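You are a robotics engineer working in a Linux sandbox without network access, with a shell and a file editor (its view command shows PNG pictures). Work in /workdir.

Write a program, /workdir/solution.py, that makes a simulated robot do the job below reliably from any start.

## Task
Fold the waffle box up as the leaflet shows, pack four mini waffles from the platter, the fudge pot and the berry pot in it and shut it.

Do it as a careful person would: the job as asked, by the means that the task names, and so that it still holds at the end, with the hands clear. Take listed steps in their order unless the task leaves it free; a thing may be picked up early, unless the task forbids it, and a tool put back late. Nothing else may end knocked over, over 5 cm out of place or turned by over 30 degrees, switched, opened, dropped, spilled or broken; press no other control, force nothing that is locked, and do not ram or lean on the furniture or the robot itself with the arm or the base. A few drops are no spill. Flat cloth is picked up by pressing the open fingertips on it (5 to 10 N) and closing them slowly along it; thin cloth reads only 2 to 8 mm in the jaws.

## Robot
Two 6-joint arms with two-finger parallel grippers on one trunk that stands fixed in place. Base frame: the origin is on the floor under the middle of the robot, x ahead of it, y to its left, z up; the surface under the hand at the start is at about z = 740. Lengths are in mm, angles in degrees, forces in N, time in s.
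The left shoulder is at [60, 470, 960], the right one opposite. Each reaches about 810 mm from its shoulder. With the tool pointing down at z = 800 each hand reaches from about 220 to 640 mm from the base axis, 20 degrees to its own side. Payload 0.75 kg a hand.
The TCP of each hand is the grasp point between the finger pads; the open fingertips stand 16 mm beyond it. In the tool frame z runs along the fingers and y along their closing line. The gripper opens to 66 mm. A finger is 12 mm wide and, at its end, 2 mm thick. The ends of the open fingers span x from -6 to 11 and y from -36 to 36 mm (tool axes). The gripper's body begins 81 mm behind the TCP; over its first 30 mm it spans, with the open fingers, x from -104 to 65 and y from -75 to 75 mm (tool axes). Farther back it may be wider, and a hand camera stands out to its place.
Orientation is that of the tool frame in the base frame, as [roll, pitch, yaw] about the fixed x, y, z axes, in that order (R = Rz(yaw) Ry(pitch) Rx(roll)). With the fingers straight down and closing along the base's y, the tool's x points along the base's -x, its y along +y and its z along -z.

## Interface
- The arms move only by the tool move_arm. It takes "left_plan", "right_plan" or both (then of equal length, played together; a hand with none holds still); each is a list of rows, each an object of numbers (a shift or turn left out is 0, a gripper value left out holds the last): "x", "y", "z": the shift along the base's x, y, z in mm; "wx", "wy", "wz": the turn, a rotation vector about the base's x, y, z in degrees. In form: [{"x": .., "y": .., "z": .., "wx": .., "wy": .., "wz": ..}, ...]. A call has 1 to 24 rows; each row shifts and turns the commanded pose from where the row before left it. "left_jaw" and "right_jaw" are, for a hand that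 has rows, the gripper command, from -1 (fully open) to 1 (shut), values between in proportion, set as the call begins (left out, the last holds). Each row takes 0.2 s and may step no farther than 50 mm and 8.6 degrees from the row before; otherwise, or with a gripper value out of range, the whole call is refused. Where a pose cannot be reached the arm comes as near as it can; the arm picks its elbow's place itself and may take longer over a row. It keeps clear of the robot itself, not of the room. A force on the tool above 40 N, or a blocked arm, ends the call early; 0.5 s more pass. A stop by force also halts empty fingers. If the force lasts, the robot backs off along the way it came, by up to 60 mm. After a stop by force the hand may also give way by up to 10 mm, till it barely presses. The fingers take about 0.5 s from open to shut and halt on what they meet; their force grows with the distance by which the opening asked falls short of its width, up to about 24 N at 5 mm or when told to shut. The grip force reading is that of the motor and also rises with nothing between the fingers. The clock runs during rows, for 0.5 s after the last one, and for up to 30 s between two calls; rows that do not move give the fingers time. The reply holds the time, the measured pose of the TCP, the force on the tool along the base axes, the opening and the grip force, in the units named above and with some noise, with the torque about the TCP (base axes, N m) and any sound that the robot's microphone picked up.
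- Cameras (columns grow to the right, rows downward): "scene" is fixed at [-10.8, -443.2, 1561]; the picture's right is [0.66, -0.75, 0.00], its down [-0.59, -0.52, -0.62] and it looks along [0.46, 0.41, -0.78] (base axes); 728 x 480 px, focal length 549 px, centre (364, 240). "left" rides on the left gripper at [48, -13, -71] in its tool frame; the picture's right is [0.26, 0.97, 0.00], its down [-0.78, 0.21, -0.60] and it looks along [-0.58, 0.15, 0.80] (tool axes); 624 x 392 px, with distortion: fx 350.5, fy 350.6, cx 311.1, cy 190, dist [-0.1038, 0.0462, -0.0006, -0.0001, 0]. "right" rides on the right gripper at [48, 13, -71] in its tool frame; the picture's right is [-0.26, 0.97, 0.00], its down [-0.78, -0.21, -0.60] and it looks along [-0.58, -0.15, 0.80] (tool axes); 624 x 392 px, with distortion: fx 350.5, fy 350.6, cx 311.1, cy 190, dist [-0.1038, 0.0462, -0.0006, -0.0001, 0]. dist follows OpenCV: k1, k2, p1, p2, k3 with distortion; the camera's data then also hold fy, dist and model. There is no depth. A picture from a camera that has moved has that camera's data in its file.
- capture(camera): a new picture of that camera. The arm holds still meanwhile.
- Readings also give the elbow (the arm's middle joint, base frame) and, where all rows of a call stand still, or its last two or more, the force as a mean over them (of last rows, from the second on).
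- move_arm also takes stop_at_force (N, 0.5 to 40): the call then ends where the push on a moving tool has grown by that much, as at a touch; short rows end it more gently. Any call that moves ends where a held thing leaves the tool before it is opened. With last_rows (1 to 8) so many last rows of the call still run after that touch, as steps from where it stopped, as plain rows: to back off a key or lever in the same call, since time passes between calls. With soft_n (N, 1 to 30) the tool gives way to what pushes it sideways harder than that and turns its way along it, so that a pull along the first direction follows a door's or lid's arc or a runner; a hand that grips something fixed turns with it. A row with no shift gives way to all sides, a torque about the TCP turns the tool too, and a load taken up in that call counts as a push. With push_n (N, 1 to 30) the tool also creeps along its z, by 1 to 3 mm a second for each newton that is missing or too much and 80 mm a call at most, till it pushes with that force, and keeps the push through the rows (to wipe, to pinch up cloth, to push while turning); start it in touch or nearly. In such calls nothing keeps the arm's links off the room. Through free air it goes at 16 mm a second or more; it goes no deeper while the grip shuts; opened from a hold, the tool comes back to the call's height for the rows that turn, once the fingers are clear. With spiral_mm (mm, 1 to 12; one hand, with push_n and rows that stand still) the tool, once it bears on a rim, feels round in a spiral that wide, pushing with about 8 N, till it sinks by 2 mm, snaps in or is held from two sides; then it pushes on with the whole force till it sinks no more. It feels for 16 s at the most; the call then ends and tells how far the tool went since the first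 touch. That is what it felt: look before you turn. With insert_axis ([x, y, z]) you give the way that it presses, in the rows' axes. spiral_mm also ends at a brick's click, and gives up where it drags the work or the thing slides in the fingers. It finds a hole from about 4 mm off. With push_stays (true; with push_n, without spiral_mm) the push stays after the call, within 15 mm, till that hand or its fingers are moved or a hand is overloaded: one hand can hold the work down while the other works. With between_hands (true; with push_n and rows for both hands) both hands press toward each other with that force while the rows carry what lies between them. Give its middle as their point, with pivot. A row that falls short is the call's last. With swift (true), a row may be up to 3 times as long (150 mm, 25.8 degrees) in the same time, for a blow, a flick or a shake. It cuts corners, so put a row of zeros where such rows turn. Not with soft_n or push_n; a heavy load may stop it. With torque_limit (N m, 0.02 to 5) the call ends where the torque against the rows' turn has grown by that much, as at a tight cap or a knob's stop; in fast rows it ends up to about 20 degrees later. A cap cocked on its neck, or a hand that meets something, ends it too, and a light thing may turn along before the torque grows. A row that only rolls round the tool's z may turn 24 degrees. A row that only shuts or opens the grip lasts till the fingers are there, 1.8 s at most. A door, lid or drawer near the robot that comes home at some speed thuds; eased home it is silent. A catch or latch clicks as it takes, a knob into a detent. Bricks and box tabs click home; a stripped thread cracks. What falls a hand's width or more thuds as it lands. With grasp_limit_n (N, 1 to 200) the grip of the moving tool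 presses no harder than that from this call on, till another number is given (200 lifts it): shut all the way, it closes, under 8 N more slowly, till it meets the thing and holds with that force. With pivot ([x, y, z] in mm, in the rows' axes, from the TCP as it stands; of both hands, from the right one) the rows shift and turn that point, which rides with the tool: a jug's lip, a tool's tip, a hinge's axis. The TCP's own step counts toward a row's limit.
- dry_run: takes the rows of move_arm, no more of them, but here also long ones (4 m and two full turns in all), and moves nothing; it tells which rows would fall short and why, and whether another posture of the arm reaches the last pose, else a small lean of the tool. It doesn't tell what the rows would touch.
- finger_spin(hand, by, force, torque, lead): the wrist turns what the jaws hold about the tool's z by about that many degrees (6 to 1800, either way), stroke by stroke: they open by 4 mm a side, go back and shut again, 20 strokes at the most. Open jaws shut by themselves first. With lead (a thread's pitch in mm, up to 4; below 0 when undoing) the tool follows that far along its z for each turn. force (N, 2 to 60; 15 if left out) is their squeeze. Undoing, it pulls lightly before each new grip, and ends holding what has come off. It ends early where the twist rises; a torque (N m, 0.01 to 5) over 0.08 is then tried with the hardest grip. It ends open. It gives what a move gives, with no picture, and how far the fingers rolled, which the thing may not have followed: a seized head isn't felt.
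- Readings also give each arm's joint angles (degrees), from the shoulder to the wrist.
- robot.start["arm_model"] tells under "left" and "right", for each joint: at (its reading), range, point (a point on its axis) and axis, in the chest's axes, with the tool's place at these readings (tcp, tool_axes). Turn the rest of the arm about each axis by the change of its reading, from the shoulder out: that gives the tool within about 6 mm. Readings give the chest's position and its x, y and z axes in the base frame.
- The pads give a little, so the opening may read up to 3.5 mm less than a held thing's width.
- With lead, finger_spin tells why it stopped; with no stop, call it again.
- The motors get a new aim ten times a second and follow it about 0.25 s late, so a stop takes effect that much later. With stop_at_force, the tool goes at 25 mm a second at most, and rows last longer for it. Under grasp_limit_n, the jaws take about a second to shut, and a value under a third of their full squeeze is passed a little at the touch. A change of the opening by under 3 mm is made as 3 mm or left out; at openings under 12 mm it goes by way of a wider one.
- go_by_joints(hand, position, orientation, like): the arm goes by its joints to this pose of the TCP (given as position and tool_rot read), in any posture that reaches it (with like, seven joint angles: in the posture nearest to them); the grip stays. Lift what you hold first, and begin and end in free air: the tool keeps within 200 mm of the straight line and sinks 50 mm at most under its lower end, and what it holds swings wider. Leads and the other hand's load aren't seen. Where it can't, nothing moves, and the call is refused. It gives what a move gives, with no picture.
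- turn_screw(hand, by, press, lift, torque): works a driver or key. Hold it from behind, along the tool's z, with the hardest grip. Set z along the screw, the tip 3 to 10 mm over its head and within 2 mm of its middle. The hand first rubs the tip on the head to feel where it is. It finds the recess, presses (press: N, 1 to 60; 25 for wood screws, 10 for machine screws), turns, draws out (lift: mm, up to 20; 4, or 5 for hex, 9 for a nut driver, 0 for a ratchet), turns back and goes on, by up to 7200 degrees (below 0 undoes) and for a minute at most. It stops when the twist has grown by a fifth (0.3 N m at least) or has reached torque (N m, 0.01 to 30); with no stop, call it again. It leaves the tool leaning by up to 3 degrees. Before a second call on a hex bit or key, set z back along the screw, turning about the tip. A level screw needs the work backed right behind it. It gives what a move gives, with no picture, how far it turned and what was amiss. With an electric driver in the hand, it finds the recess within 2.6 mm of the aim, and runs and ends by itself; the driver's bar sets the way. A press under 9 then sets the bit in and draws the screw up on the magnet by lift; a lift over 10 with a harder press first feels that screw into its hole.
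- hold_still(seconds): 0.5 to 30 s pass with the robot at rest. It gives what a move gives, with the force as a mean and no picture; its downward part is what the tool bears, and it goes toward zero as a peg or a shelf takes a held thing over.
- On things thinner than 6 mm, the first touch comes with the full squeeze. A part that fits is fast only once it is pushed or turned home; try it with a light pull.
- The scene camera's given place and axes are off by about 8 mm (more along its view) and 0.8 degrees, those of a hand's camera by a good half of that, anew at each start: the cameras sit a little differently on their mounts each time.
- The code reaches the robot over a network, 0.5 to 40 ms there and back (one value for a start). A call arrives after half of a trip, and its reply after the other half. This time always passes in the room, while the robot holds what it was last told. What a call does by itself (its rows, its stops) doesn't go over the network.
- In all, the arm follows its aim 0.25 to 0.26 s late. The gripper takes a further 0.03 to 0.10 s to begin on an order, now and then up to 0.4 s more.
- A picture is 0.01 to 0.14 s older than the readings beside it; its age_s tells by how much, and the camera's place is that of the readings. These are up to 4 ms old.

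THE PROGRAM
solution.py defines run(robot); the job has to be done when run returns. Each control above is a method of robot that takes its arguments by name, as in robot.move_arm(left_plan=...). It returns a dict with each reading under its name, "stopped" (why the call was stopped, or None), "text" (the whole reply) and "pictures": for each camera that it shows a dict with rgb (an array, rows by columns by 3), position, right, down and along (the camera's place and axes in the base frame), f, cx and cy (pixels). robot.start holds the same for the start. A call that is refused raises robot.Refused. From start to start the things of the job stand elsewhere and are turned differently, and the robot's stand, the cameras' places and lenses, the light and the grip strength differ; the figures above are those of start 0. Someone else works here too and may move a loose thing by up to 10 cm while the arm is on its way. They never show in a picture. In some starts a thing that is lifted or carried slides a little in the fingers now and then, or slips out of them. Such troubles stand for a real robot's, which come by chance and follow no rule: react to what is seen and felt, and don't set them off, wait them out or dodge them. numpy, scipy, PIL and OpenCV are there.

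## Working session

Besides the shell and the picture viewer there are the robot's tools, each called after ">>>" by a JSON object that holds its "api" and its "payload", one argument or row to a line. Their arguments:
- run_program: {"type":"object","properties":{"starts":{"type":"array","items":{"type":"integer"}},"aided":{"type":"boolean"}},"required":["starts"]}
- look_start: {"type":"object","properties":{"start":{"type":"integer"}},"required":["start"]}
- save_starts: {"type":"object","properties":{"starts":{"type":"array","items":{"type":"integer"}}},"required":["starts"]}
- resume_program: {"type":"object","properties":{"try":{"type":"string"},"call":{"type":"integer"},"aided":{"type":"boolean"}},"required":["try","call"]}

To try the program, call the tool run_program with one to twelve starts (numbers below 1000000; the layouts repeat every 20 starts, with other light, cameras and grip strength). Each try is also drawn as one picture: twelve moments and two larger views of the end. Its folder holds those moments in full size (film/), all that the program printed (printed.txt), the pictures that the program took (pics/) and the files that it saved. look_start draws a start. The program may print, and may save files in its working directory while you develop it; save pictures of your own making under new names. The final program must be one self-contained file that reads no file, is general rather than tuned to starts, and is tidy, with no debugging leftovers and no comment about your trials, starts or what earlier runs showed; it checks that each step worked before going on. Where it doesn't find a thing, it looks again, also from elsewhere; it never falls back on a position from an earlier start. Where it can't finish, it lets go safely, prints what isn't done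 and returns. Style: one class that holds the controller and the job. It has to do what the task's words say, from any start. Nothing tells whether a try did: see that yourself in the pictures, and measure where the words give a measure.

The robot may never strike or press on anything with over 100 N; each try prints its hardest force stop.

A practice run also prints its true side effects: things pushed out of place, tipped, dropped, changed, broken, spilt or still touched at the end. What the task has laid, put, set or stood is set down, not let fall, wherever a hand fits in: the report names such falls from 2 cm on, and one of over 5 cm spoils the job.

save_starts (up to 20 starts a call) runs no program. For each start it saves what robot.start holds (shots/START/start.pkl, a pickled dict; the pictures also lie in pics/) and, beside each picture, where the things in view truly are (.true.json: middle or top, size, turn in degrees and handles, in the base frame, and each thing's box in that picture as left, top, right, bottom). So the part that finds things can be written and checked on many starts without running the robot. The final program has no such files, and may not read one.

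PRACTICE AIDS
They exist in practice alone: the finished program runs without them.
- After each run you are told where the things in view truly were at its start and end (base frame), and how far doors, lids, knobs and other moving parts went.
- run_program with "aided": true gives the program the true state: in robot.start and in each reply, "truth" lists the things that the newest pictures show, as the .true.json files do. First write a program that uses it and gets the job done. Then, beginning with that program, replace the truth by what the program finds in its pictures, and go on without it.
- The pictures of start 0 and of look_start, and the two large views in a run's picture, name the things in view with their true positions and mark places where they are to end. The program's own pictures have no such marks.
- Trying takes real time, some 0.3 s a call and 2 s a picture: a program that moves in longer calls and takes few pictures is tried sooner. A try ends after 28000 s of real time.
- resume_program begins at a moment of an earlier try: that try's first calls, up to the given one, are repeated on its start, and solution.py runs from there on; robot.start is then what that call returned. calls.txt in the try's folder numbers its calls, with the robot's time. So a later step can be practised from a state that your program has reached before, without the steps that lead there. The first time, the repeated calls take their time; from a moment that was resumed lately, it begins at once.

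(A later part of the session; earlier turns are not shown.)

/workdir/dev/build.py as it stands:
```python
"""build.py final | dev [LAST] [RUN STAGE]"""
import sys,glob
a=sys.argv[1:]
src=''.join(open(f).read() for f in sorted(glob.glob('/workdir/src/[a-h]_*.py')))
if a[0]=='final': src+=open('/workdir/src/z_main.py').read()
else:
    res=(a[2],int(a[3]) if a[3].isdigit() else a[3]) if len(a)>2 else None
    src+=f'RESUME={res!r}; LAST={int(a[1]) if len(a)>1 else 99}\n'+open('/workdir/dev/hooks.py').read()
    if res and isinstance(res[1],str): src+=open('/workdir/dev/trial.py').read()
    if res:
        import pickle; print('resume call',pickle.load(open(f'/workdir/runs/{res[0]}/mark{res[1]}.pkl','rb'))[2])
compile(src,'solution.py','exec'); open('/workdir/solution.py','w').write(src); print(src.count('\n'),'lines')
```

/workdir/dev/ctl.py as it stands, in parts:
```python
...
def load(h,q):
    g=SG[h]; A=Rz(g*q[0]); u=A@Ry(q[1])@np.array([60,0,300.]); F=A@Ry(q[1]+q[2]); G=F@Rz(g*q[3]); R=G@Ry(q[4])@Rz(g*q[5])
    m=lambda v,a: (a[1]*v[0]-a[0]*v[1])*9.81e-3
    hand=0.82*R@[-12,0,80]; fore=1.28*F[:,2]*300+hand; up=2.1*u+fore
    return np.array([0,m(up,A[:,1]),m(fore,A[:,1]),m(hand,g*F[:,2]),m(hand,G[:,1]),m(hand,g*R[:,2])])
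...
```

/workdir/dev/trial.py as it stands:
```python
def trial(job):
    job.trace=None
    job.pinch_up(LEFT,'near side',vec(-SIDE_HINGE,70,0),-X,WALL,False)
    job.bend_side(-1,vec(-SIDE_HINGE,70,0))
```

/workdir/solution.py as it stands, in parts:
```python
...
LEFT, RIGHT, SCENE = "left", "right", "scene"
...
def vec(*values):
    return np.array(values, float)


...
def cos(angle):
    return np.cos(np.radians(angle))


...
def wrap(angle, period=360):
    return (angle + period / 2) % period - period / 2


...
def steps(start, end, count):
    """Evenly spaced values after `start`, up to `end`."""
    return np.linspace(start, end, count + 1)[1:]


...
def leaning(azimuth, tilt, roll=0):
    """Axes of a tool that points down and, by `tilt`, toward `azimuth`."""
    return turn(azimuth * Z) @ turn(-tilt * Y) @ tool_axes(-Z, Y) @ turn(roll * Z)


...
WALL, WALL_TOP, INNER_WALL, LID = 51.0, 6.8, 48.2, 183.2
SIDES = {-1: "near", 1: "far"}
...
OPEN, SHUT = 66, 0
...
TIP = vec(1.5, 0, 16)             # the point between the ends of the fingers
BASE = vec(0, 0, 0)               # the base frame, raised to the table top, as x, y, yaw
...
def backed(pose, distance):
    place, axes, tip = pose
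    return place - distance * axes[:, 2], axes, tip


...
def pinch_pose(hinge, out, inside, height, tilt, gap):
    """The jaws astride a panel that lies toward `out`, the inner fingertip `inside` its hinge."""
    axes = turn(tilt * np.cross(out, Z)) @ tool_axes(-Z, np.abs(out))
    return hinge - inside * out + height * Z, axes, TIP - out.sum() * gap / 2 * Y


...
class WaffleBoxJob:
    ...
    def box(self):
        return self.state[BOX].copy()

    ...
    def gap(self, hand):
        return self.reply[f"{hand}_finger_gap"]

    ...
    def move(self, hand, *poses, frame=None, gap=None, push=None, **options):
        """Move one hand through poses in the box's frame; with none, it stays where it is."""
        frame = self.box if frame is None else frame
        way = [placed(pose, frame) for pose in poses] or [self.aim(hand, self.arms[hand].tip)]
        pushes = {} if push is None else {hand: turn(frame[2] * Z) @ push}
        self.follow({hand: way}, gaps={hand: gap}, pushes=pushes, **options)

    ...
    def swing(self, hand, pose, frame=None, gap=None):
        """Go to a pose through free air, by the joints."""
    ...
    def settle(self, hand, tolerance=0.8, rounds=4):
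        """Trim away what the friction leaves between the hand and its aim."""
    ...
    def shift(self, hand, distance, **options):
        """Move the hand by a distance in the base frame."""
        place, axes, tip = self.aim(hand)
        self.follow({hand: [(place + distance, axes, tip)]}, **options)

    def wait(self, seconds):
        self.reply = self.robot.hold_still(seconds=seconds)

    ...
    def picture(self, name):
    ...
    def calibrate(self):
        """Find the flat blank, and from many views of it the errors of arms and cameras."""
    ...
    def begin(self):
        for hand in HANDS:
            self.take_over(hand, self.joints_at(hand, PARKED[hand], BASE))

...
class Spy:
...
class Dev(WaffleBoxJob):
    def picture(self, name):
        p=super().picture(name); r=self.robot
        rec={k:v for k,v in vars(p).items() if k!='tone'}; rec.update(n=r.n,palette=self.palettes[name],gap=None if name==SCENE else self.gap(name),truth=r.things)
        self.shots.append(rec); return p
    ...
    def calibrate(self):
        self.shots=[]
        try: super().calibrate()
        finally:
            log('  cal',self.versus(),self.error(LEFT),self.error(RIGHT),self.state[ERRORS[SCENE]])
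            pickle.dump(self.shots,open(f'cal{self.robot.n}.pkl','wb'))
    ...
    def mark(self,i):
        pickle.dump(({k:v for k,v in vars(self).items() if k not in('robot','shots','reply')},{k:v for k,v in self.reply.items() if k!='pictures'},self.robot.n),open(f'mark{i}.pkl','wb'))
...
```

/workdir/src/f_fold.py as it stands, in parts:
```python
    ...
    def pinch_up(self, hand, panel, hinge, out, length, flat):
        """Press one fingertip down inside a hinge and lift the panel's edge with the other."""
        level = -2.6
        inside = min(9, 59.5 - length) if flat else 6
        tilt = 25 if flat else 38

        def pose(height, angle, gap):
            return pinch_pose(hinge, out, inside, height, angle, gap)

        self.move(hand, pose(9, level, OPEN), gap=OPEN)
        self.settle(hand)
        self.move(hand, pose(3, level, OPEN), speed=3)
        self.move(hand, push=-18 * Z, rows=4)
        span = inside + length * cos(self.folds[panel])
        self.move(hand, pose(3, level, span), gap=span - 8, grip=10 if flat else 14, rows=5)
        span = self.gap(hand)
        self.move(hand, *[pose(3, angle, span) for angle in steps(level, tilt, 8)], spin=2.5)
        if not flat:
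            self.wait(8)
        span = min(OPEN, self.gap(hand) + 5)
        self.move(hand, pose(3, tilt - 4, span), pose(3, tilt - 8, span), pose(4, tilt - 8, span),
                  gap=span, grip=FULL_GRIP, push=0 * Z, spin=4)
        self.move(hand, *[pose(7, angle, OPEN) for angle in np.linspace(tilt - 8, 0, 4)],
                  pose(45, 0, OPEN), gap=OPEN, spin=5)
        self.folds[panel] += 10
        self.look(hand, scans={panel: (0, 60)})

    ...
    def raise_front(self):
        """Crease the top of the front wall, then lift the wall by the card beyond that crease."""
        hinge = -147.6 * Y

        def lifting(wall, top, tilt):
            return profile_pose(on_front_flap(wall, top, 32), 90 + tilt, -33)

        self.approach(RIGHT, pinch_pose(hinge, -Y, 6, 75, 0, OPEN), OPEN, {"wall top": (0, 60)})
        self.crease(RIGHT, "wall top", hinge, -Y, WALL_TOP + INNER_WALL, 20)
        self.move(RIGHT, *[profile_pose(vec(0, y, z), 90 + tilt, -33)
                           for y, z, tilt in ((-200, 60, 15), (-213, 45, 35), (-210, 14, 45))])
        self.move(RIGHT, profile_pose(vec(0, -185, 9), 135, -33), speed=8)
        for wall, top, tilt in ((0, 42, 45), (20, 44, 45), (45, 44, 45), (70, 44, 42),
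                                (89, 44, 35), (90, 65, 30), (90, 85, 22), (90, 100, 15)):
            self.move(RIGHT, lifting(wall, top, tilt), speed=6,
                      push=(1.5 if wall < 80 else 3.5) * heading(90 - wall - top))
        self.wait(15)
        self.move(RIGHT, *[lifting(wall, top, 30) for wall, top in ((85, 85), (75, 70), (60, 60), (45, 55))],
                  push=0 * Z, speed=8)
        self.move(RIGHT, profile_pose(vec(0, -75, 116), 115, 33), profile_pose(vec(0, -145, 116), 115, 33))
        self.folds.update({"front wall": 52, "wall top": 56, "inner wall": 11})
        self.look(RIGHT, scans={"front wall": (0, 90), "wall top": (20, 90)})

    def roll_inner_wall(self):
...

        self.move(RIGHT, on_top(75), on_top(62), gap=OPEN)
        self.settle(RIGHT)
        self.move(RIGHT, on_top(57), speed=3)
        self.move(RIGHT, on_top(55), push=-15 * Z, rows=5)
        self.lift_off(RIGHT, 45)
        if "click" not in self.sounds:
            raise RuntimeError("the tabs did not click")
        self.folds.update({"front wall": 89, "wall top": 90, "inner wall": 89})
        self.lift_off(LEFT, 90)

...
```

```bash
cd /workdir; python3 - <<'E'
s=open('src/f_fold.py').read()
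a=s.index("        level = -2.6\n"); b=s.index("        if not flat:\n            self.wait(8)")
s=s[:a]+'''        level, tilt = -2.6, 25 if flat else 37
        inside = 8.5 if flat or length > WALL else 6
        landing = min(inside, 60 - length)

        def pose(height, angle, gap, inside=inside):
            return pinch_pose(hinge, out, inside, height, angle, gap)

        self.move(hand, pose(9, level, OPEN, landing), gap=OPEN)
        self.settle(hand)
        self.move(hand, pose(4.5, level, OPEN, landing), pose(3, level, OPEN), speed=3)
        self.move(hand, push=-18 * Z, rows=4)
        span = inside + length * cos(self.folds[panel])
        self.move(hand, pose(3, level, span), gap=span - 8, grip=10 if flat else 14, rows=5)
        span = self.gap(hand)
        self.move(hand, *[pose(3, angle, span) for angle in steps(level, tilt, 8)], spin=2.5,
                  push=(-16 if flat else -12) * Z)
'''+s[b:]
s=s.replace('''        self.folds.update({"front wall": 89, "wall top": 90, "inner wall": 89})
''','''        self.folds.update({"front wall": 90, "wall top": 86, "inner wall": 94})
        for which in SIDES.values():
            self.folds.update({f"{which} side": 90, f"{which} front ear": 90})
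''').replace('"inner wall": 11})','"inner wall": 5})')
open('src/f_fold.py','w').write(s)
E
python3 - <<'E'
import json,glob
S=set()
for f in glob.glob('/workdir/shots/*/pics/*scene.true.json')+glob.glob('/workdir/shots/*/*scene.true.json'):
    d=json.load(open(f)); d=d if isinstance(d,list) else d.get('things',d)
    for t in d:
        if 'box' not in t['name']: S.add((t['name'],tuple(t.get('size',()))))
print(S); print([t for t in d if 'pot' in t['name']][:1])
E
cat > /tmp/tail.py <<'E'
RESUME=None
def run(robot):
    job=Dev(Spy(robot)); job.told={}; job.shots=[]
    job.begin(); job.calibrate(); job.mark(1); job.shots=[]
    b=job.robot.truth['waffle box']; off=job.box[:2]-b['centre'][:2]
    for x,y,z,az,t in ((330,-330,230,15,0),(420,-400,230,50,0),(430,-380,200,90,0),(400,-300,260,0,-10)):
        job.swing(RIGHT,(vec(x,y,z),leaning(az,t),TIP),BASE,OPEN); job.picture(RIGHT)
    things=[t for t in robot.start['truth'] if 'mini' in t['name'] or 'pot' in t['name']]
    for t in things:
        pot='pot' in t['name']; az=10 if pot else wrap(t['yaw'],90)
        job.swing(RIGHT,(vec(*(t['centre'][:2]+off),120),leaning(az,15),TIP),BASE,OPEN)
        job.swing(RIGHT,backed((vec(*(t['centre'][:2]+off),8+(17 if pot else 11)),leaning(az,15),vec(3.5,0,16)),45),BASE,OPEN); job.picture(RIGHT)
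        job.shift(RIGHT,50*Z)
    job.picture(SCENE)
    pickle.dump((job.shots,job.state,off),open('goods.pkl','wb'))
E
python3 dev/build.py dev 0; cat /tmp/tail.py >> solution.py
```

```text
{('fudge pot', (46.0, 46.0, 32.0)), ('mini waffle', (52.0, 52.0, 20.0)), ('berry pot', (46.0, 46.0, 32.0)), ('platter', (160.0, 260.0, 8.0))}
[{'name': 'fudge pot', 'centre': [553.0, -238.0, 764.0], 'size': [46.0, 46.0, 32.0], 'yaw': -82.0, 'tilt': 0, 'foot_top_z': [748.0, 780.0], 'box': [360, 127, 380, 149]}]
1306 lines
```

>>> {"api": "run_program", "payload": {
  "starts": [0,7,13,21,26],
  "aided": true
}}

```text
start 0: the program ran to its end; ended at 97 s after 68 calls; force stops 0; side effects: none; picture: runs/093_start0/film.png
truly, at the start (base frame, mm): waffle box middle [478.0, 57.0, 741.0], turned 1.0 degrees; mini waffle middle [482.0, -252.0, 758.0], turned -79.0 degrees; waffle box inside top [478.0, 59.0, 743.0], turned 1.0 degrees; mini waffle middle [417.0, -353.0, 758.0], turned -80.0 degrees; mini waffle middle [501.0, -334.0, 758.0], turned -74.0 degrees; mini waffle middle [398.0, -272.0, 758.0], turned -75.0 degrees; fudge pot middle [566.0, -233.0, 764.0], turned -68.0 degrees; berry pot middle [585.0, -315.0, 764.0], turned -88.0 degrees; waffle box left side middle [361.0, 55.0, 741.0], turned to 0.0 degrees (shut 90.0, open 0.0); waffle box left front ear middle [363.0, -67.0, 741.0], turned to -0.0 degrees (shut 90.0, open 0.0); waffle box left back ear middle [359.0, 177.0, 741.0], turned to 0.0 degrees (shut 90.0, open 0.0); waffle box front wall middle [480.0, -65.0, 741.0], turned to -0.0 degrees (shut 90.0, open 0.0); waffle box wall top middle [480.0, -94.0, 741.0], turned to -0.0 degrees (shut 90.0, open 0.0); waffle box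 back wall middle [476.0, 179.0, 741.0], turned to -0.0 degrees (shut 90.0, open 0.0); waffle box inner wall middle [481.0, -123.0, 741.0], turned to 0.0 degrees (shut 90.0, open 0.0); platter middle [490.0, -293.0, 744.0], turned -77.0 degrees
truly, at the end (base frame, mm): waffle box middle [478.0, 57.0, 741.0], turned 1.0 degrees; mini waffle middle [482.0, -252.0, 758.0], turned -79.0 degrees; waffle box inside top [478.0, 59.0, 743.0], turned 1.0 degrees; mini waffle middle [417.0, -353.0, 758.0], turned -80.0 degrees; mini waffle middle [398.0, -272.0, 758.0], turned -75.0 degrees; fudge pot middle [566.0, -233.0, 764.0], turned -68.0 degrees; berry pot middle [585.0, -315.0, 764.0], turned -88.0 degrees; platter middle [490.0, -293.0, 744.0], turned -77.0 degrees; waffle box inner wall middle [481.0, -123.0, 741.0], turned to 0.0 degrees (shut 90.0, open 0.0); waffle box left lid wing middle [367.0, 298.0, 741.0], turned to 0.0 degrees (shut 90.0, open 0.0); waffle box wall top middle [480.0, -94.0, 741.0], turned to -0.0 degrees (shut 90.0, open 0.0); waffle box lid flap middle [472.0, 409.0, 741.0], turned to 0.0 degrees (shut 90.0, open 0.0); waffle box right front ear middle [597.0, -64.0, 741.0], turned to -0.0 degrees (shut 90.0, open 0.0); waffle box front wall middle [480.0, -65.0, 741.0], turned to -0.0 degrees (shut 90.0, open 0.0); waffle box lid middle [474.0, 296.0, 741.0], turned to 0.0 degrees (shut 90.0, open 0.0); waffle box left back ear middle [359.0, 177.0, 741.0], turned to 0.0 degrees (shut 90.0, open 0.0)
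truly, parts that move: waffle box left side turns from 90 (shut) to 0 (open) degrees: 0 at the start, 0 to 0 on the way, 0 at the end; waffle box left front ear turns from 90 (shut) to 0 (open) degrees: -0 at the start, -0 to -0 on the way, -0 at the end; waffle box left back ear turns from 90 (shut) to 0 (open) degrees: 0 at the start, 0 to 0 on the way, 0 at the end; waffle box front wall turns from 90 (shut) to 0 (open) degrees: -0 at the start, -0 to -0 on the way, -0 at the end; waffle box wall top turns from 90 (shut) to 0 (open) degrees: -0 at the start, -0 to -0 on the way, -0 at the end; waffle box back wall turns from 90 (shut) to 0 (open) degrees: -0 at the start, -0 to -0 on the way, -0 at the end; waffle box inner wall turns from 90 (shut) to 0 (open) degrees: 0 at the start, 0 to 0 on the way, 0 at the end; waffle box left lid wing turns from 90 (shut) to 0 (open) degrees: 0 at the start, 0 to 0 on the way, 0 at the end

start 7: the program ran to its end; ended at 97 s after 68 calls; force stops 0; side effects: none; picture: runs/093_start7/film.png
truly, at the start (base frame, mm): waffle box middle [439.0, 25.0, 741.0], turned 20.0 degrees; mini waffle middle [343.0, -276.0, 758.0], turned -80.0 degrees; waffle box inside top [439.0, 27.0, 743.0], turned 20.0 degrees; mini waffle middle [355.0, -359.0, 758.0], turned -85.0 degrees; mini waffle middle [440.0, -347.0, 758.0], turned -79.0 degrees; mini waffle middle [428.0, -264.0, 758.0], turned -84.0 degrees; fudge pot middle [513.0, -252.0, 764.0], turned -73.0 degrees; berry pot middle [525.0, -335.0, 764.0], turned -93.0 degrees; waffle box left side middle [329.0, -15.0, 741.0], turned to 0.0 degrees (shut 90.0, open 0.0); waffle box left front ear middle [372.0, -130.0, 741.0], turned to -0.0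 degrees (shut 90.0, open 0.0); waffle box left back ear middle [287.0, 99.0, 741.0], turned to 0.0 degrees (shut 90.0, open 0.0); waffle box front wall middle [482.0, -89.0, 741.0], turned to -0.0 degrees (shut 90.0, open 0.0); waffle box back wall middle [397.0, 140.0, 741.0], turned to -0.0 degrees (shut 90.0, open 0.0); waffle box wall top middle [492.0, -116.0, 741.0], turned to -0.0 degrees (shut 90.0, open 0.0); waffle box inner wall middle [502.0, -143.0, 741.0], turned to 0.0 degrees (shut 90.0, open 0.0); platter middle [433.0, -306.0, 744.0], turned -82.0 degrees
truly, at the end (base frame, mm): waffle box middle [439.0, 25.0, 741.0], turned 20.0 degrees; mini waffle middle [343.0, -276.0, 758.0], turned -80.0 degrees; waffle box inside top [439.0, 27.0, 743.0], turned 20.0 degrees; mini waffle middle [355.0, -359.0, 758.0], turned -85.0 degrees; mini waffle middle [440.0, -347.0, 758.0], turned -79.0 degrees; mini waffle middle [428.0, -264.0, 758.0], turned -84.0 degrees; fudge pot middle [513.0, -252.0, 764.0], turned -73.0 degrees; berry pot middle [525.0, -335.0, 764.0], turned -93.0 degrees; platter middle [433.0, -306.0, 744.0], turned -82.0 degrees; waffle box inner wall middle [502.0, -143.0, 741.0], turned to 0.0 degrees (shut 90.0, open 0.0); waffle box lid flap middle [316.0, 355.0, 741.0], turned to 0.0 degrees (shut 90.0, open 0.0); waffle box wall top middle [492.0, -116.0, 741.0], turned to -0.0 degrees (shut 90.0, open 0.0); waffle box front wall middle [482.0, -89.0, 741.0], turned to -0.0 degrees (shut 90.0, open 0.0); waffle box left front ear middle [372.0, -130.0, 741.0], turned to -0.0 degrees (shut 90.0, open 0.0); waffle box lid middle [356.0, 250.0, 741.0], turned to 0.0 degrees (shut 90.0, open 0.0); waffle box right lid wing middle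 [455.0, 290.0, 741.0], turned to 0.0 degrees (shut 90.0, open 0.0)
truly, parts that move: waffle box left side turns from 90 (shut) to 0 (open) degrees: 0 at the start, 0 to 0 on the way, 0 at the end; waffle box left front ear turns from 90 (shut) to 0 (open) degrees: -0 at the start, -0 to -0 on the way, -0 at the end; waffle box left back ear turns from 90 (shut) to 0 (open) degrees: 0 at the start, 0 to 0 on the way, 0 at the end; waffle box front wall turns from 90 (shut) to 0 (open) degrees: -0 at the start, -0 to -0 on the way, -0 at the end; waffle box back wall turns from 90 (shut) to 0 (open) degrees: -0 at the start, -0 to -0 on the way, -0 at the end; waffle box wall top turns from 90 (shut) to 0 (open) degrees: -0 at the start, -0 to -0 on the way, -0 at the end; waffle box inner wall turns from 90 (shut) to 0 (open) degrees: 0 at the start, 0 to 0 on the way, 0 at the end; waffle box lid flap turns from 90 (shut) to 0 (open) degrees: 0 at the start, 0 to 0 on the way, 0 at the end

start 13: the program ran to its end; ended at 97 s after 68 calls; force stops 0; side effects: none; picture: runs/093_start13/film.png
truly, at the start (base frame, mm): waffle box middle [448.0, 97.0, 741.0], turned -8.0 degrees; mini waffle middle [378.0, -224.0, 758.0], turned -106.0 degrees; waffle box inside top [449.0, 99.0, 743.0], turned -8.0 degrees; mini waffle middle [460.0, -250.0, 758.0], turned -110.0 degrees; mini waffle middle [352.0, -304.0, 758.0], turned -111.0 degrees; mini waffle middle [434.0, -330.0, 758.0], turned -105.0 degrees; fudge pot middle [542.0, -277.0, 764.0], turned -99.0 degrees; berry pot middle [516.0, -357.0, 764.0], turned -119.0 degrees; waffle box left front ear middle [316.0, -9.0, 741.0], turned to -0.0 degrees (shut 90.0, open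 0.0); waffle box front wall middle [432.0, -24.0, 741.0], turned to -0.0 degrees (shut 90.0, open 0.0); waffle box wall top middle [429.0, -53.0, 741.0], turned to -0.0 degrees (shut 90.0, open 0.0); waffle box inner wall middle [425.0, -81.0, 741.0], turned to 0.0 degrees (shut 90.0, open 0.0); waffle box left side middle [332.0, 112.0, 741.0], turned to 0.0 degrees (shut 90.0, open 0.0); platter middle [446.0, -290.0, 744.0], turned -108.0 degrees; waffle box right front ear middle [548.0, -40.0, 741.0], turned to -0.0 degrees (shut 90.0, open 0.0); waffle box right side middle [565.0, 81.0, 741.0], turned to 0.0 degrees (shut 90.0, open 0.0)
truly, at the end (base frame, mm): waffle box middle [448.0, 97.0, 741.0], turned -8.0 degrees; mini waffle middle [378.0, -224.0, 758.0], turned -106.0 degrees; waffle box inside top [449.0, 99.0, 743.0], turned -8.0 degrees; mini waffle middle [460.0, -250.0, 758.0], turned -110.0 degrees; mini waffle middle [352.0, -304.0, 758.0], turned -111.0 degrees; mini waffle middle [434.0, -330.0, 758.0], turned -105.0 degrees; fudge pot middle [542.0, -277.0, 764.0], turned -99.0 degrees; berry pot middle [516.0, -357.0, 764.0], turned -119.0 degrees; platter middle [446.0, -290.0, 744.0], turned -108.0 degrees; waffle box left lid wing middle [374.0, 352.0, 741.0], turned to 0.0 degrees (shut 90.0, open 0.0); waffle box lid middle [480.0, 334.0, 741.0], turned to 0.0 degrees (shut 90.0, open 0.0); waffle box left back ear middle [348.0, 233.0, 741.0], turned to 0.0 degrees (shut 90.0, open 0.0); waffle box lid flap middle [495.0, 446.0, 741.0], turned to 0.0 degrees (shut 90.0, open 0.0); waffle box inner wall middle [425.0, -81.0, 741.0], turned to 0.0 degrees (shut 90.0, open 0.0); waffle box back wall middle [465.0, 218.0, 741.0],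 turned to -0.0 degrees (shut 90.0, open 0.0); waffle box wall top middle [429.0, -53.0, 741.0], turned to -0.0 degrees (shut 90.0, open 0.0)
truly, parts that move: waffle box left front ear turns from 90 (shut) to 0 (open) degrees: -0 at the start, -0 to -0 on the way, -0 at the end; waffle box front wall turns from 90 (shut) to 0 (open) degrees: -0 at the start, -0 to -0 on the way, -0 at the end; waffle box wall top turns from 90 (shut) to 0 (open) degrees: -0 at the start, -0 to -0 on the way, -0 at the end; waffle box inner wall turns from 90 (shut) to 0 (open) degrees: 0 at the start, 0 to 0 on the way, 0 at the end; waffle box left side turns from 90 (shut) to 0 (open) degrees: 0 at the start, 0 to 0 on the way, 0 at the end; waffle box right front ear turns from 90 (shut) to 0 (open) degrees: -0 at the start, -0 to -0 on the way, -0 at the end; waffle box right side turns from 90 (shut) to 0 (open) degrees: 0 at the start, 0 to 0 on the way, 0 at the end; waffle box left lid wing turns from 90 (shut) to 0 (open) degrees: 0 at the start, 0 to 0 on the way, 0 at the end

start 21: the program crashed; ended at 66 s after 35 calls; force stops 0; side effects: none; picture: runs/093_start21/film.png
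truly, at the start (base frame, mm): waffle box middle [486.0, 53.0, 741.0], turned -7.0 degrees; mini waffle middle [416.0, -368.0, 758.0], turned -79.0 degrees; waffle box inside top [486.0, 55.0, 743.0], turned -7.0 degrees; mini waffle middle [479.0, -266.0, 758.0], turned -78.0 degrees; mini waffle middle [499.0, -348.0, 758.0], turned -73.0 degrees; mini waffle middle [395.0, -287.0, 758.0], turned -74.0 degrees; fudge pot middle [562.0, -245.0, 764.0], turned -67.0 degrees; berry pot middle [582.0, -327.0, 764.0], turned -87.0 degrees; waffle box left side middle [369.0, 66.0, 741.0], turned to 0.0 degrees (shut 90.0, open 0.0); waffle box left front ear middle [355.0, -55.0, 741.0], turned to -0.0 degrees (shut 90.0, open 0.0); platter middle [488.0, -307.0, 744.0], turned -76.0 degrees; waffle box left back ear middle [383.0, 187.0, 741.0], turned to 0.0 degrees (shut 90.0, open 0.0); waffle box front wall middle [472.0, -69.0, 741.0], turned to -0.0 degrees (shut 90.0, open 0.0); waffle box wall top middle [468.0, -97.0, 741.0], turned to -0.0 degrees (shut 90.0, open 0.0); waffle box inner wall middle [465.0, -126.0, 741.0], turned to 0.0 degrees (shut 90.0, open 0.0); waffle box back wall middle [500.0, 174.0, 741.0], turned to -0.0 degrees (shut 90.0, open 0.0)
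truly, at the end (base frame, mm): waffle box middle [486.0, 53.0, 741.0], turned -7.0 degrees; mini waffle middle [416.0, -368.0, 758.0], turned -79.0 degrees; waffle box inside top [486.0, 55.0, 743.0], turned -7.0 degrees; mini waffle middle [479.0, -266.0, 758.0], turned -78.0 degrees; mini waffle middle [499.0, -348.0, 758.0], turned -73.0 degrees; mini waffle middle [395.0, -287.0, 758.0], turned -74.0 degrees; fudge pot middle [562.0, -245.0, 764.0], turned -67.0 degrees; berry pot middle [582.0, -327.0, 764.0], turned -87.0 degrees; waffle box left lid wing middle [407.0, 306.0, 741.0], turned to 0.0 degrees (shut 90.0, open 0.0); platter middle [488.0, -307.0, 744.0], turned -76.0 degrees; waffle box lid flap middle [526.0, 402.0, 741.0], turned to 0.0 degrees (shut 90.0, open 0.0); waffle box lid middle [513.0, 291.0, 741.0], turned to 0.0 degrees (shut 90.0, open 0.0); waffle box left back ear middle [383.0, 187.0, 741.0], turned to 0.0 degrees (shut 90.0, open 0.0); waffle box back wall middle [500.0, 174.0, 741.0], turned to -0.0 degrees (shut 90.0, open 0.0); waffle box inner wall middle [465.0, -126.0, 741.0], turned to 0.0 degrees (shut 90.0, open 0.0); waffle box right lid wing middle [620.0, 282.0, 741.0], turned to 0.0 degrees (shut 90.0, open 0.0)
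truly, parts that move: waffle box left side turns from 90 (shut) to 0 (open) degrees: 0 at the start, 0 to 0 on the way, 0 at the end; waffle box left front ear turns from 90 (shut) to 0 (open) degrees: -0 at the start, -0 to -0 on the way, -0 at the end; waffle box left back ear turns from 90 (shut) to 0 (open) degrees: 0 at the start, 0 to 0 on the way, 0 at the end; waffle box front wall turns from 90 (shut) to 0 (open) degrees: -0 at the start, -0 to -0 on the way, -0 at the end; waffle box wall top turns from 90 (shut) to 0 (open) degrees: -0 at the start, -0 to -0 on the way, -0 at the end; waffle box inner wall turns from 90 (shut) to 0 (open) degrees: 0 at the start, 0 to 0 on the way, 0 at the end; waffle box back wall turns from 90 (shut) to 0 (open) degrees: -0 at the start, -0 to -0 on the way, -0 at the end; waffle box left lid wing turns from 90 (shut) to 0 (open) degrees: 0 at the start, 0 to 0 on the way, 0 at the end
Traceback (most recent call last):
  File "solution.py", line 1310, in run
    job.begin(); job.calibrate(); job.mark(1); job.shots=[]
                 ~~~~~~~~~~~~~^^
  File "solution.py", line 1269, in calibrate
    try: super().calibrate()
         ~~~~~~~~~~~~~~~~~^^
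  File "solution.py", line 805, in calibrate
    raise RuntimeError("the views of the blank do not agree")
RuntimeError: the views of the blank do not agree

start 26: the program ran to its end; ended at 98 s after 68 calls; force stops 0; side effects: none; picture: runs/093_start26/film.png
truly, at the start (base frame, mm): waffle box middle [442.0, 42.0, 741.0], turned -23.0 degrees; mini waffle middle [461.0, -344.0, 758.0], turned -81.0 degrees; waffle box inside top [443.0, 44.0, 743.0], turned -23.0 degrees; mini waffle middle [376.0, -353.0, 758.0], turned -87.0 degrees; mini waffle middle [452.0, -260.0, 758.0], turned -86.0 degrees; mini waffle middle [366.0, -270.0, 758.0], turned -82.0 degrees; fudge pot middle [537.0, -251.0, 764.0], turned -75.0 degrees; berry pot middle [547.0, -334.0, 764.0], turned -95.0 degrees; platter middle [456.0, -302.0, 744.0], turned -84.0 degrees; waffle box left front ear middle [287.0, -25.0, 741.0], turned to -0.0 degrees (shut 90.0, open 0.0); waffle box left side middle [334.0, 88.0, 741.0], turned to 0.0 degrees (shut 90.0, open 0.0); waffle box inner wall middle [372.0, -123.0, 741.0], turned to 0.0 degrees (shut 90.0, open 0.0); waffle box front wall middle [394.0, -70.0, 741.0], turned to -0.0 degrees (shut 90.0, open 0.0); waffle box wall top middle [383.0, -97.0, 741.0], turned to -0.0 degrees (shut 90.0, open 0.0); waffle box left back ear middle [381.0, 200.0, 741.0], turned to 0.0 degrees (shut 90.0, open 0.0); waffle box right front ear middle [502.0, -116.0, 741.0], turned to -0.0 degrees (shut 90.0, open 0.0)
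truly, at the end (base frame, mm): waffle box middle [442.0, 42.0, 741.0], turned -23.0 degrees; mini waffle middle [461.0, -344.0, 758.0], turned -81.0 degrees; waffle box inside top [443.0, 44.0, 743.0], turned -23.0 degrees; mini waffle middle [376.0, -353.0, 758.0], turned -87.0 degrees; mini waffle middle [452.0, -260.0, 758.0], turned -86.0 degrees; mini waffle middle [366.0, -270.0, 758.0], turned -82.0 degrees; fudge pot middle [537.0, -251.0, 764.0], turned -75.0 degrees; berry pot middle [547.0, -334.0, 764.0], turned -95.0 degrees; platter middle [456.0, -302.0, 744.0], turned -84.0 degrees; waffle box right front ear middle [502.0, -116.0, 741.0], turned to -0.0 degrees (shut 90.0, open 0.0); waffle box left lid wing middle [437.0, 308.0, 741.0], turned to 0.0 degrees (shut 90.0, open 0.0); waffle box inner wall middle [372.0, -123.0, 741.0], turned to 0.0 degrees (shut 90.0, open 0.0); waffle box wall top middle [383.0, -97.0, 741.0], turned to -0.0 degrees (shut 90.0, open 0.0); waffle box left back ear middle [381.0, 200.0, 741.0], turned to 0.0 degrees (shut 90.0, open 0.0); waffle box front wall middle [394.0, -70.0, 741.0], turned to -0.0 degrees (shut 90.0, open 0.0); waffle box lid middle [535.0, 263.0, 741.0], turned to 0.0 degrees (shut 90.0, open 0.0)
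truly, parts that move: waffle box left front ear turns from 90 (shut) to 0 (open) degrees: -0 at the start, -0 to -0 on the way, -0 at the end; waffle box left side turns from 90 (shut) to 0 (open) degrees: 0 at the start, 0 to 0 on the way, 0 at the end; waffle box inner wall turns from 90 (shut) to 0 (open) degrees: 0 at the start, 0 to 0 on the way, 0 at the end; waffle box front wall turns from 90 (shut) to 0 (open) degrees: -0 at the start, -0 to -0 on the way, -0 at the end; waffle box wall top turns from 90 (shut) to 0 (open) degrees: -0 at the start, -0 to -0 on the way, -0 at the end; waffle box left back ear turns from 90 (shut) to 0 (open) degrees: 0 at the start, 0 to 0 on the way, 0 at the end; waffle box right front ear turns from 90 (shut) to 0 (open) degrees: -0 at the start, -0 to -0 on the way, -0 at the end; waffle box left lid wing turns from 90 (shut) to 0 (open) degrees: 0 at the start, 0 to 0 on the way, 0 at the end
```

```bash
cd /workdir && ls src dev && wc -l src/*.py
```

```text
dev:
__pycache__
boxmodel.py
build.py
cam.py
ctl.py
exp.py
fit.py
hooks.py
lib.py
mont.py
off.py
plot.py
reach.py
seq_front.py
t1.py
t10.py
t11.py
t12.py
t13.py
t14.py
t2.py
t3.py
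t4.py
t5.py
t6.py
t7.py
t8.py
t9.py
trial.py
u1.py
u10.py
u11.py
u2.py
u3.py
u4.py
u5.py
u6.py
u7.py
u8.py
u9.py
v1.py
v2.py

src:
a_base.py
b_box.py
d_poses.py
e_ctl.py
f_fold.py
h_run.py
  149 src/a_base.py
  283 src/b_box.py
  106 src/d_poses.py
  289 src/e_ctl.py
  365 src/f_fold.py
   22 src/h_run.py
 1214 total
```

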